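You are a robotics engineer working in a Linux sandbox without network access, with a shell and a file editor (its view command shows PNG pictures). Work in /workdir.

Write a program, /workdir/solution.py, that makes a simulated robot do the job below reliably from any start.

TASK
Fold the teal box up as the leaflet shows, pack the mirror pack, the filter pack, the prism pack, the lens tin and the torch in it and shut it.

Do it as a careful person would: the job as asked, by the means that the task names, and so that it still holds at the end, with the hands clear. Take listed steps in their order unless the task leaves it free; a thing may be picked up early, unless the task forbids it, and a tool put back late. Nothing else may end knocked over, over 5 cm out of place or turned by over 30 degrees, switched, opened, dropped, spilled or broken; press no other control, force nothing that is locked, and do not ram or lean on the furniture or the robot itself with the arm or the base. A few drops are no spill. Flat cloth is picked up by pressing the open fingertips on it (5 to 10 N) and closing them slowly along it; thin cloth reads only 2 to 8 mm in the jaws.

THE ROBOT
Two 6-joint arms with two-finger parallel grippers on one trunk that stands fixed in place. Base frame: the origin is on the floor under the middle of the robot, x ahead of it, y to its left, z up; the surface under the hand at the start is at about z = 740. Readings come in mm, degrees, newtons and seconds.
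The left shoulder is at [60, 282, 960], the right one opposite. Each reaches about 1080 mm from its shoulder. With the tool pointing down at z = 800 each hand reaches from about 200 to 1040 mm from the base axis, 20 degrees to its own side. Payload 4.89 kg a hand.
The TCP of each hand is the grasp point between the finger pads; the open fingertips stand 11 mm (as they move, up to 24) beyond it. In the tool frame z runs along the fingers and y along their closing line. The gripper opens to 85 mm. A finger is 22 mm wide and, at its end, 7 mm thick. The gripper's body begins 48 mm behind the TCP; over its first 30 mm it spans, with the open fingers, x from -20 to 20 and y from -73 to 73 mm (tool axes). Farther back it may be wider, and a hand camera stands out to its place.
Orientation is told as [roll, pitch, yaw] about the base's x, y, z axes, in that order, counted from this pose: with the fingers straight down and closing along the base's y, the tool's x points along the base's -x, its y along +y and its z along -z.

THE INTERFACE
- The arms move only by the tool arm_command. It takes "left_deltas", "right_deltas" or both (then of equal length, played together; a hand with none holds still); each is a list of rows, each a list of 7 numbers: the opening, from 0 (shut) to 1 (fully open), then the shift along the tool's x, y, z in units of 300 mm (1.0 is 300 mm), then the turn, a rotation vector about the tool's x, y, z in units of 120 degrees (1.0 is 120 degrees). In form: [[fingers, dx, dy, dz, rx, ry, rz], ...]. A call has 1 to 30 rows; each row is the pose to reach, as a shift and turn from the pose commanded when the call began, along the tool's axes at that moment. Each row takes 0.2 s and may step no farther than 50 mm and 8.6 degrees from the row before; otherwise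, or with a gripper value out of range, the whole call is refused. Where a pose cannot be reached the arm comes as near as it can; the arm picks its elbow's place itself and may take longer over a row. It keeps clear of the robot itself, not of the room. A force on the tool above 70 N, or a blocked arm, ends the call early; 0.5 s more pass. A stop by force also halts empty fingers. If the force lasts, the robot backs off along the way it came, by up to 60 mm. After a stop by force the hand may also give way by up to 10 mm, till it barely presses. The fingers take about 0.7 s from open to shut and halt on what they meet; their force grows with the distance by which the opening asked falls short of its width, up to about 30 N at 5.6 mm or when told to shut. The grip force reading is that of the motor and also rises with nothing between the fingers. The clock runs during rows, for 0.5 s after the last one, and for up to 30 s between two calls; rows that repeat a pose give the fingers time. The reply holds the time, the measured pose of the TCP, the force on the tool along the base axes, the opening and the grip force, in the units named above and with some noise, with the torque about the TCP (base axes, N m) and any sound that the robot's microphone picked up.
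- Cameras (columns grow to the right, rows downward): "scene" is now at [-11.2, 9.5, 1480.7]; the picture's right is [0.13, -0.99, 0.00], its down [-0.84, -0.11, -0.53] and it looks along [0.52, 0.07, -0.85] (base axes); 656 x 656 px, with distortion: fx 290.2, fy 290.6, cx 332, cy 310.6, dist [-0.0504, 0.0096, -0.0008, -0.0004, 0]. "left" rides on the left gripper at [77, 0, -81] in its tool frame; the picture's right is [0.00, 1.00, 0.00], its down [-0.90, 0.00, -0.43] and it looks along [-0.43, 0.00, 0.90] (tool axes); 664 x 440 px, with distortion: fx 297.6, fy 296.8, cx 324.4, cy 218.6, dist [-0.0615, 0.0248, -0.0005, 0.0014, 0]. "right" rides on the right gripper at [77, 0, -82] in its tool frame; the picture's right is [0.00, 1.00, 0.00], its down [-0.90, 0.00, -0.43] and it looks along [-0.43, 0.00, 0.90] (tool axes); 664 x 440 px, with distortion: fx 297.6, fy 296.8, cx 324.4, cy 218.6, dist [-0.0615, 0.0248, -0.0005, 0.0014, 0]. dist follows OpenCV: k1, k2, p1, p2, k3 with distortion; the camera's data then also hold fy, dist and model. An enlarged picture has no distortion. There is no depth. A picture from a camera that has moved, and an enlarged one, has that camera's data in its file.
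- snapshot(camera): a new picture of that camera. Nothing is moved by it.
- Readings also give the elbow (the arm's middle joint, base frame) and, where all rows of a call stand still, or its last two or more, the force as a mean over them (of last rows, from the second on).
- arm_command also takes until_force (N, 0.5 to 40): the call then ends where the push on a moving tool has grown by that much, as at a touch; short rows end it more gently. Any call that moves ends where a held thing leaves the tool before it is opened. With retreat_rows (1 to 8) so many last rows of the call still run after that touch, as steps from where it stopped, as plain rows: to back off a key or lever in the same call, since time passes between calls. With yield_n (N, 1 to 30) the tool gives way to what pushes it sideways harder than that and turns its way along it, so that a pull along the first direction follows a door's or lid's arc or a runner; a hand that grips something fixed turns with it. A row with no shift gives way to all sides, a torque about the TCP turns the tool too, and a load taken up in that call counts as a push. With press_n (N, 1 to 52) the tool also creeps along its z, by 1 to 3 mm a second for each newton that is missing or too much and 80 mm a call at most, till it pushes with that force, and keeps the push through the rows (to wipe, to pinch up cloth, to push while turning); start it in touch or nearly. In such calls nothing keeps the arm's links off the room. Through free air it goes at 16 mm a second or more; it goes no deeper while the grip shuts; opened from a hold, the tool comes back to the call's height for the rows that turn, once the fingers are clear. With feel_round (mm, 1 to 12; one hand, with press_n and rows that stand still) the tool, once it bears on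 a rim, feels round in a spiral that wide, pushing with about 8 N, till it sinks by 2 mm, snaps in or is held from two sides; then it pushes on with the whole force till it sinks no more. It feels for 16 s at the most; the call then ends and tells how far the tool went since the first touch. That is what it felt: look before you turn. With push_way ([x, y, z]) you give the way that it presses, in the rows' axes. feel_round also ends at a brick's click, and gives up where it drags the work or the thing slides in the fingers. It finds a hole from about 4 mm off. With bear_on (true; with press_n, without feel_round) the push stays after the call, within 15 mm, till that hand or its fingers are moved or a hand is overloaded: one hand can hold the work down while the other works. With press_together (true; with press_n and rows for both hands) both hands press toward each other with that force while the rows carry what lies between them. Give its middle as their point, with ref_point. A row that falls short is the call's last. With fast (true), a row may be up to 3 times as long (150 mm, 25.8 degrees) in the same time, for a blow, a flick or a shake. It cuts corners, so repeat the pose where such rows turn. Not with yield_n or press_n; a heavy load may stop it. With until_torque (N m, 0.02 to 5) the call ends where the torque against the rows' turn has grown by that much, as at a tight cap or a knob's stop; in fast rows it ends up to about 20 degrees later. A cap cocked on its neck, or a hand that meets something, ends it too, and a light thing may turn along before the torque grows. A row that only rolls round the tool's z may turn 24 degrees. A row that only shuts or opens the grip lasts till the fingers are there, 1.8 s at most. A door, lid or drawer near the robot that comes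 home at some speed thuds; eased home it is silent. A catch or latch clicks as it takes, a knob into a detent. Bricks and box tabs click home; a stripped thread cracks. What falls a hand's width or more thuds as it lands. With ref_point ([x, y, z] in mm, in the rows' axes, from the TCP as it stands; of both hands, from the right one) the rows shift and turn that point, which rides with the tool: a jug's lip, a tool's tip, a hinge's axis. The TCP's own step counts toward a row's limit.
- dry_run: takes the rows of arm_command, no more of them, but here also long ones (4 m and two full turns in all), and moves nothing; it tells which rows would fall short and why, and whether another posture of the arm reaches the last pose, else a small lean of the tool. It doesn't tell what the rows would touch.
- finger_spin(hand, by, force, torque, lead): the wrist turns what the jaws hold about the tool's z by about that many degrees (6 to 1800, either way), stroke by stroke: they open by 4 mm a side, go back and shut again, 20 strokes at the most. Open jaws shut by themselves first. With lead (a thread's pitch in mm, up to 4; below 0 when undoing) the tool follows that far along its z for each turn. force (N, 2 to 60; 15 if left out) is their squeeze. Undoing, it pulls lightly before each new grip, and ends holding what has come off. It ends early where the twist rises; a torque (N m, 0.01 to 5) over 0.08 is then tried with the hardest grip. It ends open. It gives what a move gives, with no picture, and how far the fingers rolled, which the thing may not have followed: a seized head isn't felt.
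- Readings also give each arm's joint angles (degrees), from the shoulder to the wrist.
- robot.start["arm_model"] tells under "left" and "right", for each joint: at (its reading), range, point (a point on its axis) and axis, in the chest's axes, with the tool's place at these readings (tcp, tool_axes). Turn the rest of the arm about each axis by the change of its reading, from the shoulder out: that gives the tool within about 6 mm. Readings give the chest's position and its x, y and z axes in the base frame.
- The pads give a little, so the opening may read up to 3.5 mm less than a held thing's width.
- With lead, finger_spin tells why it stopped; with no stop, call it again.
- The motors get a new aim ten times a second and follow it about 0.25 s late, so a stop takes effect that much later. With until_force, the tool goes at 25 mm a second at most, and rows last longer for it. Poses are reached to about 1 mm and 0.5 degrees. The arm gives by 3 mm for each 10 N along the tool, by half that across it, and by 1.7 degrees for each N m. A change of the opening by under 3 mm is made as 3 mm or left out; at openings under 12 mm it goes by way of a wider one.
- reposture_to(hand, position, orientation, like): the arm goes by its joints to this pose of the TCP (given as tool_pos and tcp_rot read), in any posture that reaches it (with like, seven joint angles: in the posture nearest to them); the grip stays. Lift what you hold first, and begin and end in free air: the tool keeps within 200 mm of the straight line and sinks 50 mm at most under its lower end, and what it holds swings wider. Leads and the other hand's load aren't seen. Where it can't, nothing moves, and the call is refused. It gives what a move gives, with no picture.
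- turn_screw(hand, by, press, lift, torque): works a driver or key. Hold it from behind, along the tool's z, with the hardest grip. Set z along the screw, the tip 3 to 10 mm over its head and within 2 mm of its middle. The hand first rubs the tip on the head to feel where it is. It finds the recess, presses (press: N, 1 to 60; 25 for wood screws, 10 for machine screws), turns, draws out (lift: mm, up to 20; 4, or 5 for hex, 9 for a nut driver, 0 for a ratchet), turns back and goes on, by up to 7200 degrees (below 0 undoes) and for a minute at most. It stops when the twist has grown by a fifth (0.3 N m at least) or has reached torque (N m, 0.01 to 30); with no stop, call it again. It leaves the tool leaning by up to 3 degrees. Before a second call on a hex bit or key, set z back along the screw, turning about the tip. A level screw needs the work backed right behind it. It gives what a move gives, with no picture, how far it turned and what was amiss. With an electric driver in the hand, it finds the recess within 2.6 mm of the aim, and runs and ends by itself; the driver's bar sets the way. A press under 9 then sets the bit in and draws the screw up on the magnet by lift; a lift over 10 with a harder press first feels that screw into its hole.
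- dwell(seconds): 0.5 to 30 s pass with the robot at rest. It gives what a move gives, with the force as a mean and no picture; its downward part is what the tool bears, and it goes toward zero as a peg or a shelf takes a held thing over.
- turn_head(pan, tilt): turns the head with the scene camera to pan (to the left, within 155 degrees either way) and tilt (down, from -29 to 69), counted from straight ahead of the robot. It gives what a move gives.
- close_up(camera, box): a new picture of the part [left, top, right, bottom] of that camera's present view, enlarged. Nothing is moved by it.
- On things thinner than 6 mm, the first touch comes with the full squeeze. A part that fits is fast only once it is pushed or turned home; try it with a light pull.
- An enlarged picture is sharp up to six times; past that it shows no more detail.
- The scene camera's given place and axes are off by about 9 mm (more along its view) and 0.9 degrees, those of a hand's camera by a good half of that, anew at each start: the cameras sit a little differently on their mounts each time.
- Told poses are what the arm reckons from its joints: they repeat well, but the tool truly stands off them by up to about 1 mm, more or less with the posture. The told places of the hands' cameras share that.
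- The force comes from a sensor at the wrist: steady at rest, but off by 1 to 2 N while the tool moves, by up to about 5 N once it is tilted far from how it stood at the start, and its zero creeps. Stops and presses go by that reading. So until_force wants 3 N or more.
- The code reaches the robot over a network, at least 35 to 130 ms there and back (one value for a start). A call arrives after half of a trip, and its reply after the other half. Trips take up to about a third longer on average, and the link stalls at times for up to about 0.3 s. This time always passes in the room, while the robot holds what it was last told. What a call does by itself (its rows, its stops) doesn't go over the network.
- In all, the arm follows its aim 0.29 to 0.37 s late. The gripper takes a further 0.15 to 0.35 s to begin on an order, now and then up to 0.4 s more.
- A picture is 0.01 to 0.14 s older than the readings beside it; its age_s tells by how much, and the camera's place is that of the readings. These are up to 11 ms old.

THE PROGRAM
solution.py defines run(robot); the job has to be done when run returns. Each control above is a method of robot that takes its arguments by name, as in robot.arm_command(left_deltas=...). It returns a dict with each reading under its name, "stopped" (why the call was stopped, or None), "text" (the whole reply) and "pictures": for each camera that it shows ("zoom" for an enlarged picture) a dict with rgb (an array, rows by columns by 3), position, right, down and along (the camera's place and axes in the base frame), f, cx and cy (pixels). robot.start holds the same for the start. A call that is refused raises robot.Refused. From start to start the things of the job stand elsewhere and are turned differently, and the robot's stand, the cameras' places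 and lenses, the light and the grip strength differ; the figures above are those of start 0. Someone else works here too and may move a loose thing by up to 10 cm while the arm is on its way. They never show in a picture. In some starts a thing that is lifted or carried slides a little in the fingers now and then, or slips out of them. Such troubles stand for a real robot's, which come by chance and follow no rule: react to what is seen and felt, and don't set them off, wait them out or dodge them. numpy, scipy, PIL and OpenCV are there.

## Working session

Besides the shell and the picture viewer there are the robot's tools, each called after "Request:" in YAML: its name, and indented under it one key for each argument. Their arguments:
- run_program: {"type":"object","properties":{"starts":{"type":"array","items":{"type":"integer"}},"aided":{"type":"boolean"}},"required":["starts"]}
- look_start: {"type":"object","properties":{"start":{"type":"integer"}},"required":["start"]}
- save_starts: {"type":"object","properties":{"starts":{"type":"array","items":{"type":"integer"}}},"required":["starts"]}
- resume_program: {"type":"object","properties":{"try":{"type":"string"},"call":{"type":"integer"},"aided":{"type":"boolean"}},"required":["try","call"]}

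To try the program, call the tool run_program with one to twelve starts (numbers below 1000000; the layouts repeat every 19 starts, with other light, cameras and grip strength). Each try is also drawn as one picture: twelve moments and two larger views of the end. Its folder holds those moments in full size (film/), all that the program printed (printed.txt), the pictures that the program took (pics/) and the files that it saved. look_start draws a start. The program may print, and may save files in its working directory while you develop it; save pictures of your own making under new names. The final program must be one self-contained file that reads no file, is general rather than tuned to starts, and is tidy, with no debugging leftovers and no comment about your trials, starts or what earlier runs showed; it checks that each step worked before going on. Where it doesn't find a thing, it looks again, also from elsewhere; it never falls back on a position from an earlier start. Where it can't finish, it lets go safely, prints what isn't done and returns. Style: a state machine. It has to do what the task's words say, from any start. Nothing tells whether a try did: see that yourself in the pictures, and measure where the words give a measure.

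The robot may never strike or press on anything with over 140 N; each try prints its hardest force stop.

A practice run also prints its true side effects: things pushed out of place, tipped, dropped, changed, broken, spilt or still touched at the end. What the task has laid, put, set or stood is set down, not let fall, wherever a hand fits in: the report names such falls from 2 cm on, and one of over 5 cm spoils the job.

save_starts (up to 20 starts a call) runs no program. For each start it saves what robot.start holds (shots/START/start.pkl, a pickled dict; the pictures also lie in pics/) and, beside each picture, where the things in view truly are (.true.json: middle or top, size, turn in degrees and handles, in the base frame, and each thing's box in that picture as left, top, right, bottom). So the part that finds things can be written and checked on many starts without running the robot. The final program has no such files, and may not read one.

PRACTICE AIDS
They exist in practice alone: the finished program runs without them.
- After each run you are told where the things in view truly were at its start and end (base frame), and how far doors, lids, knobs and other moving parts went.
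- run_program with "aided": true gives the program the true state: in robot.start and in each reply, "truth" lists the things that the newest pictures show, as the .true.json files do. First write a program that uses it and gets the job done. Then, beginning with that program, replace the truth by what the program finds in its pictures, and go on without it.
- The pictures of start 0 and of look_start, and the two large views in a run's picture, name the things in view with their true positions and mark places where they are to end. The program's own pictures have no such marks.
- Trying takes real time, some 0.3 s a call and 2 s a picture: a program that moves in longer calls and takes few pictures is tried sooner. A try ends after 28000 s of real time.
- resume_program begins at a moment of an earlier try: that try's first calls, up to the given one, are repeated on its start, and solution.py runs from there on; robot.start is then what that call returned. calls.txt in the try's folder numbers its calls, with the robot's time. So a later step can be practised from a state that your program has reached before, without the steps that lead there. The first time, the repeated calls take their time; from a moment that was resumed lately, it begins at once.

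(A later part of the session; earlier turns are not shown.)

Request:
run_program:
  starts: [39,40,41,43,48,49,54,56,52,44]
  aided: true

```text
start 39: the program ran to its end; ended at 1206 s after 510 calls; force stops 0; side effects: none; picture: runs/046_start39/film.png
truly, at the start (base frame, mm): teal box middle [392.0, 234.0, 741.0], turned -74.0 degrees; mirror pack middle [473.0, -91.0, 753.0], turned -82.0 degrees; teal box inside top [393.0, 234.0, 743.0], turned -74.0 degrees; filter pack middle [486.0, -180.0, 752.0], turned -82.0 degrees; prism pack middle [389.0, -104.0, 755.0], turned -82.0 degrees; lens tin middle [402.0, -193.0, 753.0], turned -82.0 degrees; torch middle [311.0, -160.0, 753.0], turned -82.0 degrees; teal box right lid wing middle [640.0, 200.0, 741.0], turned to 0.0 degrees (shut 90.0, open 0.0); teal box lid middle [609.0, 296.0, 741.0], turned to 0.0 degrees (shut 90.0, open 0.0); teal box lid flap middle [711.0, 325.0, 741.0], turned to 0.0 degrees (shut 90.0, open 0.0); teal box right back ear middle [533.0, 159.0, 741.0], turned to 0.0 degrees (shut 90.0, open 0.0); teal box back wall middle [503.0, 266.0, 741.0], turned to -0.0 degrees (shut 90.0, open 0.0); blue cloth middle [611.0, -358.0, 766.0], its own corners [[733.0, -355.0, 745.0], [625.0, -395.0, 745.0], [490.0, -385.0, 764.0], [623.0, -365.0, 792.0]], 20% lying open; teal box left lid wing middle [585.0, 393.0, 741.0], turned to 0.0 degrees (shut 90.0, open 0.0); grey tray middle [635.0, -385.0, 752.0], turned -180.0 degrees; teal box left back ear middle [472.0, 372.0, 741.0], turned to 0.0 degrees (shut 90.0, open 0.0)
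truly, at the end (base frame, mm): teal box middle [445.0, 293.0, 741.0], turned -90.0 degrees; teal box inside top [447.0, 293.0, 743.0], turned -90.0 degrees; cream goods tray middle [395.0, -148.0, 746.0], turned -82.0 degrees; teal box left lid wing middle [448.0, 375.0, 771.0], turned to 87.7 degrees (shut 90.0, open 0.0); teal box left side middle [445.0, 380.0, 766.0], turned to 89.3 degrees (shut 90.0, open 0.0); orange t-shirt middle [645.0, 705.0, 746.0], its own corners (two of the hem, then the upper outer ends) [[811.0, 829.0, 742.0], [478.0, 829.0, 742.0], [576.0, 726.0, 745.0], [713.0, 722.0, 745.0]], the middle of its top edge [645.0, 805.0, 746.0], 49% lying open; teal box lid middle [451.0, 293.0, 789.0], turned to 91.4 degrees (shut 90.0, open 0.0); teal box right side middle [445.0, 206.0, 766.0], turned to 89.2 degrees (shut 90.0, open 0.0); teal box right lid wing middle [448.0, 210.0, 771.0], turned to 87.7 degrees (shut 90.0, open 0.0); teal box wall top middle [357.0, 293.0, 790.0], turned to 89.8 degrees (shut 90.0, open 0.0); teal box lid flap middle [364.0, 293.0, 770.0], turned to 88.5 degrees (shut 90.0, open 0.0); teal box back wall middle [537.0, 293.0, 766.0], turned to 88.7 degrees (shut 90.0, open 0.0); teal box inner wall middle [360.0, 293.0, 766.0], turned to 89.4 degrees (shut 90.0, open 0.0); teal box front wall middle [353.0, 293.0, 766.0], turned to 89.4 degrees (shut 90.0, open 0.0); blue cloth middle [611.0, -358.0, 766.0], its own corners [[733.0, -355.0, 745.0], [625.0, -395.0, 745.0], [490.0, -385.0, 764.0], [623.0, -365.0, 792.0]], 20% lying open; grey tray middle [635.0, -385.0, 752.0], turned -180.0 degrees
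truly, parts that move: teal box right lid wing turns from 90 (shut) to 0 (open) degrees: 0 at the start, 0 to 127 on the way, 87.7 at the end; teal box lid turns from 90 (shut) to 0 (open) degrees: 0 at the start, -0.2 to 91.4 on the way, 91.4 at the end; teal box lid flap turns from 90 (shut) to 0 (open) degrees: 0 at the start, 0 to 121.7 on the way, 88.5 at the end; teal box right back ear turns from 90 (shut) to 0 (open) degrees: 0 at the start, -27.9 to 146.7 on the way, 89.5 at the end; teal box back wall turns from 90 (shut) to 0 (open) degrees: -0 at the start, -0.2 to 89.7 on the way, 88.7 at the end; teal box left lid wing turns from 90 (shut) to 0 (open) degrees: 0 at the start, 0 to 128.5 on the way, 87.7 at the end; teal box left back ear turns from 90 (shut) to 0 (open) degrees: 0 at the start, -27.9 to 144.2 on the way, 89.5 at the end; teal box right side turns from 90 (shut) to 0 (open) degrees: 0 at the start, 0 to 146.4 on the way, 89.2 at the end
 The box is packed and shut.

start 40: the program ran to its end; ended at 1268 s after 561 calls; force stops 0; side effects: none; picture: runs/046_start40/film.png
truly, at the start (base frame, mm): teal box middle [455.0, 183.0, 741.0], turned -108.0 degrees; mirror pack middle [342.0, -103.0, 753.0], turned 82.0 degrees; teal box inside top [457.0, 182.0, 743.0], turned -108.0 degrees; filter pack middle [354.0, -14.0, 752.0], turned 82.0 degrees; prism pack middle [426.0, -115.0, 755.0], turned 82.0 degrees; lens tin middle [439.0, -26.0, 753.0], turned 82.0 degrees; torch middle [517.0, -82.0, 753.0], turned 82.0 degrees; blue cloth middle [661.0, -308.0, 766.0], its own corners [[783.0, -305.0, 745.0], [675.0, -345.0, 745.0], [540.0, -335.0, 764.0], [673.0, -315.0, 792.0]], 20% lying open; teal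 box left lid wing middle [705.0, 207.0, 741.0], turned to 0.0 degrees (shut 90.0, open 0.0); teal box left back ear middle [599.0, 252.0, 741.0], turned to 0.0 degrees (shut 90.0, open 0.0); grey tray middle [685.0, -335.0, 752.0], turned -180.0 degrees; teal box lid middle [671.0, 113.0, 741.0], turned to 0.0 degrees (shut 90.0, open 0.0); teal box back wall middle [566.0, 147.0, 741.0], turned to -0.0 degrees (shut 90.0, open 0.0); teal box left side middle [490.0, 288.0, 741.0], turned to 0.0 degrees (shut 90.0, open 0.0); teal box lid flap middle [771.0, 80.0, 741.0], turned to 0.0 degrees (shut 90.0, open 0.0); teal box right lid wing middle [642.0, 16.0, 741.0], turned to 0.0 degrees (shut 90.0, open 0.0)
truly, at the end (base frame, mm): teal box middle [436.0, 289.0, 741.0], turned -88.0 degrees; cream goods tray middle [432.0, -70.0, 746.0], turned 82.0 degrees; teal box left lid wing middle [436.0, 372.0, 775.0], turned to 87.7 degrees (shut 90.0, open 0.0); teal box left side middle [433.0, 375.0, 766.0], turned to 89.5 degrees (shut 90.0, open 0.0); teal box right lid wing middle [442.0, 206.0, 775.0], turned to 87.6 degrees (shut 90.0, open 0.0); teal box right side middle [439.0, 202.0, 766.0], turned to 89.4 degrees (shut 90.0, open 0.0); teal box lid middle [443.0, 289.0, 794.0], turned to 90.1 degrees (shut 90.0, open 0.0); teal box wall top middle [347.0, 286.0, 789.0], turned to 91.6 degrees (shut 90.0, open 0.0); teal box back wall middle [529.0, 292.0, 766.0], turned to 87.1 degrees (shut 90.0, open 0.0); teal box lid flap middle [338.0, 285.0, 792.0], turned to 19.7 degrees (shut 90.0, open 0.0); teal box inner wall middle [351.0, 286.0, 766.0], turned to 87.6 degrees (shut 90.0, open 0.0); teal box front wall middle [344.0, 286.0, 766.0], turned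 to 89.4 degrees (shut 90.0, open 0.0); orange t-shirt middle [695.0, 755.0, 746.0], its own corners (two of the hem, then the upper outer ends) [[861.0, 879.0, 742.0], [528.0, 879.0, 742.0], [626.0, 776.0, 745.0], [763.0, 772.0, 745.0]], the middle of its top edge [695.0, 855.0, 746.0], 49% lying open; blue cloth middle [661.0, -308.0, 766.0], its own corners [[783.0, -305.0, 745.0], [675.0, -345.0, 745.0], [540.0, -335.0, 764.0], [673.0, -315.0, 792.0]], 20% lying open; grey tray middle [685.0, -335.0, 752.0], turned -180.0 degrees
truly, parts that move: teal box left lid wing turns from 90 (shut) to 0 (open) degrees: 0 at the start, 0 to 128.1 on the way, 87.7 at the end; teal box left back ear turns from 90 (shut) to 0 (open) degrees: 0 at the start, -27.9 to 144.2 on the way, 89.4 at the end; teal box lid turns from 90 (shut) to 0 (open) degrees: 0 at the start, -0.2 to 91.8 on the way, 90.1 at the end; teal box back wall turns from 90 (shut) to 0 (open) degrees: -0 at the start, -0.3 to 90.5 on the way, 87.1 at the end; teal box left side turns from 90 (shut) to 0 (open) degrees: 0 at the start, 0 to 146.6 on the way, 89.5 at the end; teal box lid flap turns from 90 (shut) to 0 (open) degrees: 0 at the start, -0.7 to 121.9 on the way, 19.7 at the end; teal box right lid wing turns from 90 (shut) to 0 (open) degrees: 0 at the start, 0 to 127.1 on the way, 87.6 at the end; teal box right back ear turns from 90 (shut) to 0 (open) degrees: 0 at the start, -27.9 to 144.4 on the way, 89.4 at the end
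 Not done: tucking the flap in and shutting the lid.

start 41: the program ran to its end; ended at 1136 s after 520 calls; force stops 0; side effects: none; picture: runs/046_start41/film.png
truly, at the start (base frame, mm): teal box middle [400.0, 193.0, 741.0], turned -69.0 degrees; mirror pack middle [355.0, -195.0, 753.0], turned 122.0 degrees; teal box inside top [401.0, 194.0, 743.0], turned -69.0 degrees; filter pack middle [307.0, -119.0, 752.0], turned 122.0 degrees; prism pack middle [427.0, -150.0, 755.0], turned 122.0 degrees; lens tin middle [379.0, -74.0, 753.0], turned 122.0 degrees; torch middle [475.0, -67.0, 753.0], turned 122.0 degrees; teal box lid middle [611.0, 276.0, 741.0], turned to 0.0 degrees (shut 90.0, open 0.0); teal box lid flap middle [709.0, 314.0, 741.0], turned to 0.0 degrees (shut 90.0, open 0.0); teal box right lid wing middle [650.0, 183.0, 741.0], turned to 0.0 degrees (shut 90.0, open 0.0); teal box left lid wing middle [577.0, 371.0, 741.0], turned to 0.0 degrees (shut 90.0, open 0.0); blue cloth middle [611.0, -358.0, 766.0], its own corners [[733.0, -355.0, 745.0], [625.0, -395.0, 745.0], [490.0, -385.0, 764.0], [623.0, -365.0, 792.0]], 20% lying open; teal box back wall middle [508.0, 236.0, 741.0], turned to -0.0 degrees (shut 90.0, open 0.0); grey tray middle [635.0, -385.0, 752.0], turned -180.0 degrees; teal box right back ear middle [547.0, 132.0, 741.0], turned to 0.0 degrees (shut 90.0, open 0.0); teal box left back ear middle [467.0, 338.0, 741.0], turned to 0.0 degrees (shut 90.0, open 0.0)
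truly, at the end (base frame, mm): teal box middle [442.0, 297.0, 741.0], turned -90.0 degrees; teal box inside top [444.0, 297.0, 743.0], turned -90.0 degrees; cream goods tray middle [403.0, -112.0, 746.0], turned 122.0 degrees; teal box left lid wing middle [445.0, 379.0, 771.0], turned to 87.8 degrees (shut 90.0, open 0.0); teal box left side middle [443.0, 383.0, 766.0], turned to 89.8 degrees (shut 90.0, open 0.0); orange t-shirt middle [645.0, 705.0, 746.0], its own corners (two of the hem, then the upper outer ends) [[811.0, 829.0, 742.0], [478.0, 829.0, 742.0], [576.0, 726.0, 745.0], [713.0, 722.0, 745.0]], the middle of its top edge [645.0, 805.0, 746.0], 49% lying open; teal box lid middle [448.0, 297.0, 790.0], turned to 90.8 degrees (shut 90.0, open 0.0); teal box right side middle [441.0, 210.0, 766.0], turned to 89.8 degrees (shut 90.0, open 0.0); teal box right lid wing middle [444.0, 214.0, 771.0], turned to 87.8 degrees (shut 90.0, open 0.0); teal box wall top middle [353.0, 297.0, 789.0], turned to 91.7 degrees (shut 90.0, open 0.0); teal box lid flap middle [361.0, 297.0, 770.0], turned to 89.1 degrees (shut 90.0, open 0.0); teal box back wall middle [534.0, 296.0, 766.0], turned to 89.1 degrees (shut 90.0, open 0.0); teal box inner wall middle [357.0, 297.0, 766.0], turned to 87.5 degrees (shut 90.0, open 0.0); teal box front wall middle [350.0, 297.0, 766.0], turned to 89.4 degrees (shut 90.0, open 0.0); blue cloth middle [611.0, -358.0, 766.0], its own corners [[733.0, -355.0, 745.0], [625.0, -395.0, 745.0], [490.0, -385.0, 764.0], [623.0, -365.0, 792.0]], 20% lying open; grey tray middle [635.0, -385.0, 752.0], turned -180.0 degrees
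truly, parts that move: teal box lid turns from 90 (shut) to 0 (open) degrees: 0 at the start, -0.2 to 90.8 on the way, 90.8 at the end; teal box lid flap turns from 90 (shut) to 0 (open) degrees: 0 at the start, 0 to 122.8 on the way, 89.1 at the end; teal box right lid wing turns from 90 (shut) to 0 (open) degrees: 0 at the start, 0 to 126.2 on the way, 87.8 at the end; teal box left lid wing turns from 90 (shut) to 0 (open) degrees: 0 at the start, 0 to 127.7 on the way, 87.8 at the end; teal box back wall turns from 90 (shut) to 0 (open) degrees: -0 at the start, -0.7 to 90 on the way, 89.1 at the end; teal box right back ear turns from 90 (shut) to 0 (open) degrees: 0 at the start, -27.6 to 145 on the way, 89.5 at the end; teal box left back ear turns from 90 (shut) to 0 (open) degrees: 0 at the start, -30.6 to 143 on the way, 89.5 at the end; teal box right front ear turns from 90 (shut) to 0 (open) degrees: -0 at the start, -27.6 to 138.8 on the way, 89.6 at the end
 The box is packed and shut.

start 43: the program ran to its end; ended at 1167 s after 525 calls; force stops 0; side effects: none; picture: runs/046_start43/film.png
truly, at the start (base frame, mm): teal box middle [512.0, 309.0, 741.0], turned -51.0 degrees; mirror pack middle [486.0, 62.0, 753.0], turned -20.0 degrees; teal box inside top [513.0, 310.0, 743.0], turned -51.0 degrees; filter pack middle [571.0, 32.0, 752.0], turned -20.0 degrees; prism pack middle [458.0, -18.0, 755.0], turned -20.0 degrees; lens tin middle [543.0, -49.0, 753.0], turned -20.0 degrees; torch middle [472.0, -113.0, 753.0], turned -20.0 degrees; teal box lid middle [687.0, 452.0, 741.0], turned to 0.0 degrees (shut 90.0, open 0.0); teal box right lid wing middle [753.0, 376.0, 741.0], turned to 0.0 degrees (shut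 90.0, open 0.0); teal box back wall middle [601.0, 382.0, 741.0], turned to -0.0 degrees (shut 90.0, open 0.0); teal box right back ear middle [671.0, 296.0, 741.0], turned to 0.0 degrees (shut 90.0, open 0.0); cream goods tray middle [500.0, -33.0, 746.0], turned -20.0 degrees; teal box left lid wing middle [626.0, 532.0, 741.0], turned to 0.0 degrees (shut 90.0, open 0.0); teal box lid flap middle [769.0, 519.0, 741.0], turned to 0.0 degrees (shut 90.0, open 0.0); teal box left back ear middle [531.0, 467.0, 741.0], turned to 0.0 degrees (shut 90.0, open 0.0); teal box right side middle [582.0, 223.0, 741.0], turned to 0.0 degrees (shut 90.0, open 0.0)
truly, at the end (base frame, mm): teal box middle [444.0, 293.0, 741.0], turned -90.0 degrees; teal box inside top [446.0, 293.0, 743.0], turned -90.0 degrees; cream goods tray middle [500.0, -33.0, 746.0], turned -20.0 degrees; teal box left lid wing middle [447.0, 376.0, 771.0], turned to 87.7 degrees (shut 90.0, open 0.0); teal box left side middle [444.0, 380.0, 766.0], turned to 89.3 degrees (shut 90.0, open 0.0); teal box lid middle [451.0, 293.0, 789.0], turned to 91.6 degrees (shut 90.0, open 0.0); teal box right side middle [444.0, 206.0, 766.0], turned to 89.2 degrees (shut 90.0, open 0.0); teal box right lid wing middle [448.0, 210.0, 771.0], turned to 87.7 degrees (shut 90.0, open 0.0); teal box wall top middle [356.0, 293.0, 790.0], turned to 89.4 degrees (shut 90.0, open 0.0); teal box lid flap middle [364.0, 293.0, 770.0], turned to 88.3 degrees (shut 90.0, open 0.0); teal box back wall middle [537.0, 293.0, 766.0], turned to 88.5 degrees (shut 90.0, open 0.0); teal box inner wall middle [360.0, 293.0, 766.0], turned to 89.7 degrees (shut 90.0, open 0.0); teal box front wall middle [353.0, 293.0, 766.0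], turned to 89.4 degrees (shut 90.0, open 0.0); orange t-shirt middle [745.0, 755.0, 746.0], its own corners (two of the hem, then the upper outer ends) [[911.0, 879.0, 742.0], [579.0, 879.0, 742.0], [676.0, 776.0, 745.0], [814.0, 771.0, 745.0]], the middle of its top edge [745.0, 855.0, 746.0], 49% lying open; blue cloth middle [711.0, -309.0, 766.0], its own corners [[833.0, -305.0, 745.0], [725.0, -345.0, 745.0], [590.0, -335.0, 764.0], [723.0, -315.0, 792.0]], 20% lying open
truly, parts that move: teal box lid turns from 90 (shut) to 0 (open) degrees: 0 at the start, -0.2 to 91.6 on the way, 91.6 at the end; teal box right lid wing turns from 90 (shut) to 0 (open) degrees: 0 at the start, 0 to 126.5 on the way, 87.7 at the end; teal box back wall turns from 90 (shut) to 0 (open) degrees: -0 at the start, -0.2 to 89.1 on the way, 88.5 at the end; teal box right back ear turns from 90 (shut) to 0 (open) degrees: 0 at the start, -25.2 to 146 on the way, 89.5 at the end; teal box left lid wing turns from 90 (shut) to 0 (open) degrees: 0 at the start, 0 to 127.8 on the way, 87.7 at the end; teal box lid flap turns from 90 (shut) to 0 (open) degrees: 0 at the start, 0 to 122.7 on the way, 88.3 at the end; teal box left back ear turns from 90 (shut) to 0 (open) degrees: 0 at the start, -27.9 to 144.3 on the way, 89.5 at the end; teal box right side turns from 90 (shut) to 0 (open) degrees: 0 at the start, 0 to 145.2 on the way, 89.2 at the end
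 The box is packed and shut.

start 48: the program ran to its end; ended at 1225 s after 557 calls; force stops 0; side effects: none; picture: runs/046_start48/film.png
truly, at the start (base frame, mm): teal box middle [405.0, 253.0, 741.0], turned -77.0 degrees; mirror pack middle [489.0, 39.0, 753.0], turned -89.0 degrees; teal box inside top [407.0, 253.0, 743.0], turned -77.0 degrees; filter pack middle [489.0, -51.0, 752.0], turned -89.0 degrees; prism pack middle [404.0, 38.0, 755.0], turned -89.0 degrees; lens tin middle [404.0, -52.0, 753.0], turned -89.0 degrees; torch middle [319.0, -8.0, 753.0], turned -89.0 degrees; teal box back wall middle [518.0, 279.0, 741.0], turned to -0.0 degrees (shut 90.0, open 0.0); teal box left back ear middle [492.0, 386.0, 741.0], turned to 0.0 degrees (shut 90.0, open 0.0); teal box lid middle [625.0, 304.0, 741.0], turned to 0.0 degrees (shut 90.0, open 0.0); teal box right back ear middle [542.0, 171.0, 741.0], turned to 0.0 degrees (shut 90.0, open 0.0); teal box left lid wing middle [606.0, 403.0, 741.0], turned to 0.0 degrees (shut 90.0, open 0.0); teal box left side middle [380.0, 361.0, 741.0], turned to 0.0 degrees (shut 90.0, open 0.0); teal box right lid wing middle [651.0, 206.0, 741.0], turned to 0.0 degrees (shut 90.0, open 0.0); teal box right side middle [430.0, 145.0, 741.0], turned to 0.0 degrees (shut 90.0, open 0.0); blue cloth middle [661.0, -309.0, 766.0], its own corners [[783.0, -305.0, 745.0], [675.0, -345.0, 745.0], [540.0, -335.0, 764.0], [673.0, -315.0, 792.0]], 20% lying open
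truly, at the end (base frame, mm): teal box middle [444.0, 295.0, 741.0], turned -89.0 degrees; teal box inside top [446.0, 295.0, 743.0], turned -89.0 degrees; cream goods tray middle [404.0, -7.0, 746.0], turned -89.0 degrees; teal box left lid wing middle [445.0, 377.0, 770.0], turned to 87.8 degrees (shut 90.0, open 0.0); teal box left side middle [442.0, 381.0, 766.0], turned to 89.6 degrees (shut 90.0, open 0.0); teal box lid middle [450.0, 295.0, 789.0], turned to 92.2 degrees (shut 90.0, open 0.0); teal box right side middle [446.0, 208.0, 766.0], turned to 89.3 degrees (shut 90.0, open 0.0); teal box right lid wing middle [449.0, 212.0, 770.0], turned to 87.7 degrees (shut 90.0, open 0.0); teal box wall top middle [355.0, 292.0, 789.0], turned to 91.0 degrees (shut 90.0, open 0.0); teal box back wall middle [536.0, 297.0, 766.0], turned to 88.1 degrees (shut 90.0, open 0.0); teal box lid flap middle [363.0, 293.0, 769.0], turned to 87.6 degrees (shut 90.0, open 0.0); teal box inner wall middle [359.0, 293.0, 766.0], turned to 88.1 degrees (shut 90.0, open 0.0); teal box front wall middle [352.0, 292.0, 766.0], turned to 89.4 degrees (shut 90.0, open 0.0); orange t-shirt middle [695.0, 755.0, 746.0], its own corners (two of the hem, then the upper outer ends) [[861.0, 879.0, 742.0], [529.0, 879.0, 742.0], [626.0, 776.0, 745.0], [764.0, 771.0, 745.0]], the middle of its top edge [695.0, 855.0, 746.0], 49% lying open; blue cloth middle [661.0, -309.0, 766.0], its own corners [[783.0, -305.0, 745.0], [675.0, -345.0, 745.0], [540.0, -335.0, 764.0], [673.0, -315.0, 792.0]], 20% lying open; grey tray middle [685.0, -335.0, 752.0], turned 180.0 degrees
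truly, parts that move: teal box back wall turns from 90 (shut) to 0 (open) degrees: -0 at the start, -0.1 to 90.5 on the way, 88.1 at the end; teal box left back ear turns from 90 (shut) to 0 (open) degrees: 0 at the start, -32.5 to 145.5 on the way, 89.5 at the end; teal box lid turns from 90 (shut) to 0 (open) degrees: 0 at the start, -0.2 to 92.2 on the way, 92.2 at the end; teal box right back ear turns from 90 (shut) to 0 (open) degrees: 0 at the start, -26.2 to 147.3 on the way, 89.4 at the end; teal box left lid wing turns from 90 (shut) to 0 (open) degrees: 0 at the start, 0 to 127.5 on the way, 87.8 at the end; teal box left side turns from 90 (shut) to 0 (open) degrees: 0 at the start, 0 to 147.7 on the way, 89.6 at the end; teal box right lid wing turns from 90 (shut) to 0 (open) degrees: 0 at the start, 0 to 127.8 on the way, 87.7 at the end; teal box right side turns from 90 (shut) to 0 (open) degrees: 0 at the start, 0 to 145.5 on the way, 89.3 at the end
 The box is packed and shut.

start 49: the program ran to its end; ended at 1214 s after 519 calls; force stops 0; side effects: none; picture: runs/046_start49/film.png
truly, at the start (base frame, mm): teal box middle [548.0, 189.0, 741.0], turned -24.0 degrees; mirror pack middle [521.0, -119.0, 753.0], turned -83.0 degrees; teal box inside top [549.0, 191.0, 743.0], turned -24.0 degrees; filter pack middle [532.0, -208.0, 752.0], turned -83.0 degrees; prism pack middle [437.0, -128.0, 755.0], turned -83.0 degrees; lens tin middle [447.0, -218.0, 753.0], turned -83.0 degrees; torch middle [357.0, -183.0, 753.0], turned -83.0 degrees; blue cloth middle [661.0, -409.0, 766.0], its own corners [[783.0, -405.0, 745.0], [675.0, -445.0, 745.0], [540.0, -435.0, 764.0], [673.0, -415.0, 792.0]], 20% lying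 open; teal box front wall middle [501.0, 84.0, 741.0], turned to -0.0 degrees (shut 90.0, open 0.0); teal box wall top middle [489.0, 59.0, 741.0], turned to -0.0 degrees (shut 90.0, open 0.0); teal box right side middle [649.0, 144.0, 741.0], turned to 0.0 degrees (shut 90.0, open 0.0); cream goods tray middle [442.0, -173.0, 746.0], turned -83.0 degrees; teal box right front ear middle [601.0, 37.0, 741.0], turned to -0.0 degrees (shut 90.0, open 0.0); teal box left side middle [447.0, 235.0, 741.0], turned to 0.0 degrees (shut 90.0, open 0.0); teal box inner wall middle [478.0, 34.0, 741.0], turned to 0.0 degrees (shut 90.0, open 0.0); teal box left front ear middle [399.0, 128.0, 741.0], turned to -0.0 degrees (shut 90.0, open 0.0)
truly, at the end (base frame, mm): teal box middle [438.0, 292.0, 741.0], turned -90.0 degrees; teal box inside top [439.0, 292.0, 743.0], turned -90.0 degrees; cream goods tray middle [442.0, -173.0, 746.0], turned -83.0 degrees; teal box left lid wing middle [442.0, 375.0, 770.0], turned to 87.7 degrees (shut 90.0, open 0.0); teal box left side middle [438.0, 379.0, 766.0], turned to 89.4 degrees (shut 90.0, open 0.0); teal box lid middle [445.0, 292.0, 789.0], turned to 92.9 degrees (shut 90.0, open 0.0); teal box right side middle [438.0, 206.0, 766.0], turned to 89.4 degrees (shut 90.0, open 0.0); teal box right lid wing middle [442.0, 210.0, 770.0], turned to 87.7 degrees (shut 90.0, open 0.0); orange t-shirt middle [695.0, 655.0, 746.0], its own corners (two of the hem, then the upper outer ends) [[861.0, 779.0, 742.0], [529.0, 779.0, 742.0], [626.0, 676.0, 745.0], [764.0, 671.0, 745.0]], the middle of its top edge [695.0, 755.0, 746.0], 49% lying open; teal box wall top middle [349.0, 293.0, 789.0], turned to 92.3 degrees (shut 90.0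, open 0.0); teal box back wall middle [531.0, 292.0, 766.0], turned to 87.4 degrees (shut 90.0, open 0.0); teal box lid flap middle [358.0, 293.0, 769.0], turned to 86.7 degrees (shut 90.0, open 0.0); teal box inner wall middle [353.0, 293.0, 766.0], turned to 86.8 degrees (shut 90.0, open 0.0); teal box front wall middle [346.0, 293.0, 766.0], turned to 89.4 degrees (shut 90.0, open 0.0)
truly, parts that move: teal box front wall turns from 90 (shut) to 0 (open) degrees: -0 at the start, -0 to 91.6 on the way, 89.4 at the end; teal box wall top turns from 90 (shut) to 0 (open) degrees: -0 at the start, -0 to 97.2 on the way, 92.3 at the end; teal box right side turns from 90 (shut) to 0 (open) degrees: 0 at the start, 0 to 145.2 on the way, 89.4 at the end; teal box right front ear turns from 90 (shut) to 0 (open) degrees: -0 at the start, -25.5 to 138.2 on the way, 89.6 at the end; teal box left side turns from 90 (shut) to 0 (open) degrees: 0 at the start, 0 to 144.8 on the way, 89.4 at the end; teal box inner wall turns from 90 (shut) to 0 (open) degrees: 0 at the start, 0 to 109 on the way, 86.8 at the end; teal box left front ear turns from 90 (shut) to 0 (open) degrees: -0 at the start, -24.3 to 134.8 on the way, 89.6 at the end; teal box back wall turns from 90 (shut) to 0 (open) degrees: -0 at the start, -0.3 to 88.6 on the way, 87.4 at the end
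 The box is packed and shut.

start 54: the program ran to its end; ended at 1233 s after 554 calls; force stops 1, the hardest at 77 N; side effects: none; picture: runs/046_start54/film.png
truly, at the start (base frame, mm): teal box middle [508.0, 238.0, 741.0], turned 24.0 degrees; mirror pack middle [302.0, -56.0, 753.0], turned -9.0 degrees; teal box inside top [507.0, 240.0, 743.0], turned 24.0 degrees; filter pack middle [391.0, -70.0, 752.0], turned -9.0 degrees; prism pack middle [289.0, -140.0, 755.0], turned -9.0 degrees; lens tin middle [378.0, -154.0, 753.0], turned -9.0 degrees; torch middle [320.0, -231.0, 753.0], turned -9.0 degrees; teal box right front ear middle [657.0, 177.0, 741.0], turned to -0.0 degrees (shut 90.0, open 0.0); blue cloth middle [611.0, -358.0, 766.0], its own corners [[733.0, -355.0, 745.0], [625.0, -395.0, 745.0], [490.0, -385.0, 764.0], [623.0, -365.0, 792.0]], 20% lying open; teal box right side middle [609.0, 284.0, 741.0], turned to 0.0 degrees (shut 90.0, open 0.0); teal box front wall middle [555.0, 133.0, 741.0], turned to -0.0 degrees (shut 90.0, open 0.0); grey tray middle [635.0, -385.0, 752.0], turned -180.0 degrees; teal box wall top middle [567.0, 108.0, 741.0], turned to -0.0 degrees (shut 90.0, open 0.0); teal box inner wall middle [578.0, 83.0, 741.0], turned to 0.0 degrees (shut 90.0, open 0.0); teal box right back ear middle [561.0, 389.0, 741.0], turned to 0.0 degrees (shut 90.0, open 0.0); teal box left front ear middle [455.0, 86.0, 741.0], turned to -0.0 degrees (shut 90.0, open 0.0)
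truly, at the end (base frame, mm): teal box middle [443.0, 294.0, 741.0], turned -89.0 degrees; teal box inside top [444.0, 294.0, 743.0], turned -89.0 degrees; cream goods tray middle [334.0, -147.0, 746.0], turned -9.0 degrees; teal box left lid wing middle [446.0, 376.0, 770.0], turned to 87.7 degrees (shut 90.0, open 0.0); teal box left side middle [442.0, 380.0, 766.0], turned to 89.5 degrees (shut 90.0, open 0.0); orange t-shirt middle [645.0, 705.0, 746.0], its own corners (two of the hem, then the upper outer ends) [[811.0, 829.0, 742.0], [478.0, 829.0, 742.0], [576.0, 726.0, 745.0], [713.0, 722.0, 745.0]], the middle of its top edge [645.0, 805.0, 746.0], 49% lying open; teal box lid middle [450.0, 294.0, 789.0], turned to 92.6 degrees (shut 90.0, open 0.0); teal box right side middle [443.0, 207.0, 766.0], turned to 89.5 degrees (shut 90.0, open 0.0); teal box right lid wing middle [447.0, 211.0, 770.0], turned to 87.7 degrees (shut 90.0, open 0.0); teal box wall top middle [354.0, 293.0, 789.0], turned to 91.4 degrees (shut 90.0, open 0.0); teal box back wall middle [535.0, 294.0, 766.0], turned to 87.6 degrees (shut 90.0, open 0.0); teal box lid flap middle [362.0, 293.0, 769.0], turned to 87.1 degrees (shut 90.0, open 0.0); teal box inner wall middle [358.0, 293.0, 766.0], turned to 87.8 degrees (shut 90.0, open 0.0); teal box front wall middle [351.0, 293.0, 766.0], turned to 89.4 degrees (shut 90.0, open 0.0); blue cloth middle [611.0, -358.0, 766.0], its own corners [[733.0, -355.0, 745.0], [625.0, -395.0, 745.0], [490.0, -385.0, 764.0], [623.0, -365.0, 792.0]], 20% lying open; grey tray middle [635.0, -385.0, 752.0], turned -180.0 degrees
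truly, parts that move: teal box right front ear turns from 90 (shut) to 0 (open) degrees: -0 at the start, -27.9 to 135.5 on the way, 89.6 at the end; teal box right side turns from 90 (shut) to 0 (open) degrees: 0 at the start, 0 to 146.5 on the way, 89.5 at the end; teal box front wall turns from 90 (shut) to 0 (open) degrees: -0 at the start, -0 to 90.5 on the way, 89.4 at the end; teal box wall top turns from 90 (shut) to 0 (open) degrees: -0 at the start, -0 to 97.5 on the way, 91.4 at the end; teal box inner wall turns from 90 (shut) to 0 (open) degrees: 0 at the start, 0 to 108.5 on the way, 87.8 at the end; teal box right back ear turns from 90 (shut) to 0 (open) degrees: 0 at the start, -27.9 to 145.8 on the way, 89.4 at the end; teal box left front ear turns from 90 (shut) to 0 (open) degrees: -0 at the start, -27.9 to 135.5 on the way, 89.6 at the end; teal box back wall turns from 90 (shut) to 0 (open) degrees: -0 at the start, -0.4 to 88.7 on the way, 87.6 at the end
 The box is packed and shut.

start 56: the program ran to its end; ended at 1229 s after 564 calls; force stops 0; side effects: none; picture: runs/046_start56/film.png
truly, at the start (base frame, mm): teal box middle [517.0, 192.0, 741.0], turned 34.0 degrees; mirror pack middle [340.0, -156.0, 753.0], turned 75.0 degrees; teal box inside top [516.0, 193.0, 743.0], turned 34.0 degrees; filter pack middle [364.0, -69.0, 752.0], turned 75.0 degrees; prism pack middle [422.0, -178.0, 755.0], turned 75.0 degrees; lens tin middle [446.0, -92.0, 753.0], turned 75.0 degrees; torch middle [516.0, -157.0, 753.0], turned 75.0 degrees; teal box front wall middle [582.0, 96.0, 741.0], turned to -0.0 degrees (shut 90.0, open 0.0); teal box wall top middle [597.0, 73.0, 741.0], turned to -0.0 degrees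 (shut 90.0, open 0.0); blue cloth middle [661.0, -409.0, 766.0], its own corners [[783.0, -405.0, 745.0], [675.0, -445.0, 745.0], [540.0, -435.0, 764.0], [673.0, -415.0, 792.0]], 20% lying open; teal box inner wall middle [613.0, 51.0, 741.0], turned to 0.0 degrees (shut 90.0, open 0.0); teal box right front ear middle [674.0, 157.0, 741.0], turned to -0.0 degrees (shut 90.0, open 0.0); teal box right side middle [608.0, 254.0, 741.0], turned to 0.0 degrees (shut 90.0, open 0.0); teal box left front ear middle [492.0, 32.0, 741.0], turned to -0.0 degrees (shut 90.0, open 0.0); grey tray middle [685.0, -435.0, 752.0], turned 180.0 degrees; teal box left side middle [425.0, 129.0, 741.0], turned to 0.0 degrees (shut 90.0, open 0.0)
truly, at the end (base frame, mm): teal box middle [440.0, 293.0, 741.0], turned -89.0 degrees; teal box inside top [442.0, 293.0, 743.0], turned -89.0 degrees; cream goods tray middle [434.0, -135.0, 746.0], turned 75.0 degrees; teal box left lid wing middle [441.0, 375.0, 770.0], turned to 87.8 degrees (shut 90.0, open 0.0); teal box left side middle [438.0, 379.0, 766.0], turned to 89.7 degrees (shut 90.0, open 0.0); teal box lid middle [445.0, 293.0, 789.0], turned to 91.0 degrees (shut 90.0, open 0.0); teal box right side middle [441.0, 206.0, 766.0], turned to 89.6 degrees (shut 90.0, open 0.0); teal box right lid wing middle [444.0, 210.0, 770.0], turned to 87.8 degrees (shut 90.0, open 0.0); orange t-shirt middle [695.0, 655.0, 746.0], its own corners (two of the hem, then the upper outer ends) [[861.0, 779.0, 742.0], [528.0, 778.0, 742.0], [627.0, 676.0, 745.0], [764.0, 671.0, 745.0]], the middle of its top edge [695.0, 755.0, 746.0], 49% lying open; teal box wall top middle [351.0, 291.0, 789.0], turned to 93.6 degrees (shut 90.0, open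 0.0); teal box back wall middle [532.0, 294.0, 766.0], turned to 89.4 degrees (shut 90.0, open 0.0); teal box lid flap middle [359.0, 291.0, 769.0], turned to 89.1 degrees (shut 90.0, open 0.0); teal box inner wall middle [355.0, 291.0, 765.0], turned to 85.6 degrees (shut 90.0, open 0.0); teal box front wall middle [348.0, 291.0, 766.0], turned to 89.4 degrees (shut 90.0, open 0.0)
truly, parts that move: teal box front wall turns from 90 (shut) to 0 (open) degrees: -0 at the start, -0 to 91 on the way, 89.4 at the end; teal box wall top turns from 90 (shut) to 0 (open) degrees: -0 at the start, -0 to 97.6 on the way, 93.6 at the end; teal box inner wall turns from 90 (shut) to 0 (open) degrees: 0 at the start, 0 to 105.8 on the way, 85.6 at the end; teal box right front ear turns from 90 (shut) to 0 (open) degrees: -0 at the start, -27.3 to 135.5 on the way, 89.6 at the end; teal box right side turns from 90 (shut) to 0 (open) degrees: 0 at the start, 0 to 145.9 on the way, 89.6 at the end; teal box left front ear turns from 90 (shut) to 0 (open) degrees: -0 at the start, -27.9 to 134.9 on the way, 89.6 at the end; teal box left side turns from 90 (shut) to 0 (open) degrees: 0 at the start, 0 to 146.6 on the way, 89.7 at the end; teal box back wall turns from 90 (shut) to 0 (open) degrees: -0 at the start, -0.2 to 90.5 on the way, 89.4 at the end
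 The box is packed and shut.

start 52: the program ran to its end; ended at 1187 s after 550 calls; force stops 0; side effects: none; picture: runs/046_start52/film.png
truly, at the start (base frame, mm): teal box middle [530.0, 247.0, 741.0], turned -122.0 degrees; mirror pack middle [443.0, -186.0, 753.0], turned 178.0 degrees; teal box inside top [531.0, 246.0, 743.0], turned -122.0 degrees; filter pack middle [353.0, -184.0, 752.0], turned 178.0 degrees; prism pack middle [446.0, -101.0, 755.0], turned 178.0 degrees; lens tin middle [356.0, -99.0, 753.0], turned 178.0 degrees; torch middle [404.0, -15.0, 753.0], turned 178.0 degrees; blue cloth middle [661.0, -359.0, 766.0], its own corners [[783.0, -355.0, 745.0], [675.0, -395.0, 745.0], [540.0, -385.0, 764.0], [673.0, -365.0, 792.0]], 20% lying open; grey tray middle [685.0, -385.0, 752.0], turned 180.0 degrees; teal box back wall middle [628.0, 186.0, 741.0], turned to -0.0 degrees (shut 90.0, open 0.0); teal box left back ear middle [686.0, 280.0, 741.0], turned to 0.0 degrees (shut 90.0, open 0.0); teal box right back ear middle [569.0, 92.0, 741.0], turned to 0.0 degrees (shut 90.0, open 0.0); teal box left side middle [588.0, 341.0, 741.0], turned to 0.0 degrees (shut 90.0, open 0.0); teal box lid middle [722.0, 127.0, 741.0], turned to 0.0 degrees (shut 90.0, open 0.0); teal box right side middle [471.0, 153.0, 741.0], turned to 0.0 degrees (shut 90.0, open 0.0); teal box left lid wing middle [778.0, 211.0, 741.0], turned to 0.0 degrees (shut 90.0, open 0.0)
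truly, at the end (base frame, mm): teal box middle [439.0, 294.0, 741.0], turned -89.0 degrees; teal box inside top [441.0, 294.0, 743.0], turned -89.0 degrees; cream goods tray middle [401.0, -100.0, 746.0], turned 178.0 degrees; teal box left lid wing middle [442.0, 376.0, 771.0], turned to 87.8 degrees (shut 90.0, open 0.0); teal box left side middle [438.0, 380.0, 766.0], turned to 89.6 degrees (shut 90.0, open 0.0); teal box lid middle [446.0, 294.0, 789.0], turned to 92.2 degrees (shut 90.0, open 0.0); teal box right side middle [441.0, 207.0, 766.0], turned to 89.5 degrees (shut 90.0, open 0.0); teal box right lid wing middle [444.0, 211.0, 771.0], turned to 87.7 degrees (shut 90.0, open 0.0); teal box wall top middle [351.0, 292.0, 789.0], turned to 92.6 degrees (shut 90.0, open 0.0); teal box back wall middle [532.0, 295.0, 766.0], turned to 87.8 degrees (shut 90.0, open 0.0); teal box lid flap middle [359.0, 292.0, 770.0], turned to 87.5 degrees (shut 90.0, open 0.0); teal box inner wall middle [355.0, 292.0, 766.0], turned to 86.6 degrees (shut 90.0, open 0.0); teal box front wall middle [348.0, 292.0, 766.0], turned to 89.4 degrees (shut 90.0, open 0.0); orange t-shirt middle [695.0, 705.0, 746.0], its own corners (two of the hem, then the upper outer ends) [[861.0, 829.0, 742.0], [529.0, 829.0, 742.0], [626.0, 726.0, 745.0], [764.0, 721.0, 745.0]], the middle of its top edge [695.0, 805.0, 746.0], 49% lying open; blue cloth middle [661.0, -359.0, 766.0], its own corners [[783.0, -355.0, 745.0], [675.0, -395.0, 745.0], [540.0, -385.0, 764.0], [673.0, -365.0, 792.0]], 20% lying open
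truly, parts that move: teal box back wall turns from 90 (shut) to 0 (open) degrees: -0 at the start, -0.3 to 89.2 on the way, 87.8 at the end; teal box left back ear turns from 90 (shut) to 0 (open) degrees: 0 at the start, -29.4 to 142.6 on the way, 89.4 at the end; teal box right back ear turns from 90 (shut) to 0 (open) degrees: 0 at the start, -26.5 to 145.8 on the way, 89.4 at the end; teal box left side turns from 90 (shut) to 0 (open) degrees: 0 at the start, 0 to 147.1 on the way, 89.6 at the end; teal box lid turns from 90 (shut) to 0 (open) degrees: 0 at the start, -0.2 to 92.2 on the way, 92.2 at the end; teal box right side turns from 90 (shut) to 0 (open) degrees: 0 at the start, 0 to 145.6 on the way, 89.5 at the end; teal box left lid wing turns from 90 (shut) to 0 (open) degrees: 0 at the start, 0 to 128.7 on the way, 87.8 at the end; teal box front wall turns from 90 (shut) to 0 (open) degrees: -0 at the start, -0 to 91.3 on the way, 89.4 at the end
 The box is packed and shut.

start 44: the program ran to its end; ended at 1156 s after 523 calls; force stops 0; side effects: none; picture: runs/046_start44/film.png
truly, at the start (base frame, mm): teal box middle [494.0, 92.0, 741.0], turned -50.0 degrees; mirror pack middle [482.0, -207.0, 753.0], turned -92.0 degrees; teal box inside top [496.0, 93.0, 743.0], turned -50.0 degrees; filter pack middle [479.0, -296.0, 752.0], turned -92.0 degrees; prism pack middle [397.0, -203.0, 755.0], turned -92.0 degrees; lens tin middle [394.0, -293.0, 753.0], turned -92.0 degrees; torch middle [311.0, -245.0, 753.0], turned -92.0 degrees; teal box right back ear middle [654.0, 82.0, 741.0], turned to 0.0 degrees (shut 90.0, open 0.0); teal box right side middle [566.0, 8.0, 741.0], turned to 0.0 degrees (shut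 90.0, open 0.0); blue cloth middle [611.0, -458.0, 766.0], its own corners [[733.0, -455.0, 745.0], [625.0, -495.0, 745.0], [490.0, -485.0, 764.0], [623.0, -465.0, 792.0]], 20% lying open; teal box back wall middle [583.0, 167.0, 741.0], turned to -0.0 degrees (shut 90.0, open 0.0); grey tray middle [635.0, -485.0, 752.0], turned -180.0 degrees; teal box right lid wing middle [735.0, 163.0, 741.0], turned to 0.0 degrees (shut 90.0, open 0.0); teal box lid middle [667.0, 238.0, 741.0], turned to 0.0 degrees (shut 90.0, open 0.0); teal box right front ear middle [476.0, -68.0, 741.0], turned to -0.0 degrees (shut 90.0, open 0.0); teal box left back ear middle [511.0, 251.0, 741.0], turned to 0.0 degrees (shut 90.0, open 0.0)
truly, at the end (base frame, mm): teal box middle [442.0, 294.0, 741.0], turned -91.0 degrees; teal box inside top [443.0, 294.0, 743.0], turned -91.0 degrees; teal box left lid wing middle [445.0, 376.0, 771.0], turned to 87.7 degrees (shut 90.0, open 0.0); teal box left side middle [443.0, 380.0, 766.0], turned to 89.5 degrees (shut 90.0, open 0.0); cream goods tray middle [396.0, -248.0, 746.0], turned -92.0 degrees; orange t-shirt middle [645.0, 605.0, 746.0], its own corners (two of the hem, then the upper outer ends) [[811.0, 729.0, 742.0], [478.0, 729.0, 742.0], [576.0, 626.0, 745.0], [713.0, 622.0, 745.0]], the middle of its top edge [645.0, 705.0, 746.0], 49% lying open; teal box lid middle [447.0, 294.0, 789.0], turned to 90.9 degrees (shut 90.0, open 0.0); teal box right side middle [440.0, 207.0, 766.0], turned to 89.4 degrees (shut 90.0, open 0.0); teal box right lid wing middle [443.0, 211.0, 771.0], turned to 87.7 degrees (shut 90.0, open 0.0); teal box wall top middle [353.0, 295.0, 789.0], turned to 92.3 degrees (shut 90.0, open 0.0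); teal box lid flap middle [361.0, 295.0, 770.0], turned to 89.0 degrees (shut 90.0, open 0.0); teal box back wall middle [534.0, 292.0, 766.0], turned to 89.2 degrees (shut 90.0, open 0.0); teal box inner wall middle [357.0, 295.0, 766.0], turned to 86.8 degrees (shut 90.0, open 0.0); teal box front wall middle [350.0, 295.0, 766.0], turned to 89.4 degrees (shut 90.0, open 0.0)
truly, parts that move: teal box right back ear turns from 90 (shut) to 0 (open) degrees: 0 at the start, -26.7 to 146.7 on the way, 89.5 at the end; teal box right side turns from 90 (shut) to 0 (open) degrees: 0 at the start, 0 to 145.7 on the way, 89.4 at the end; teal box back wall turns from 90 (shut) to 0 (open) degrees: -0 at the start, -0 to 89.6 on the way, 89.2 at the end; teal box right lid wing turns from 90 (shut) to 0 (open) degrees: 0 at the start, 0 to 126.1 on the way, 87.7 at the end; teal box lid turns from 90 (shut) to 0 (open) degrees: 0 at the start, -0.2 to 90.9 on the way, 90.9 at the end; teal box right front ear turns from 90 (shut) to 0 (open) degrees: -0 at the start, -26.7 to 136.3 on the way, 89.6 at the end; teal box left back ear turns from 90 (shut) to 0 (open) degrees: 0 at the start, -28 to 142.8 on the way, 89.5 at the end; teal box inner wall turns from 90 (shut) to 0 (open) degrees: 0 at the start, 0 to 109.1 on the way, 86.8 at the end
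 The box is packed and shut.
```

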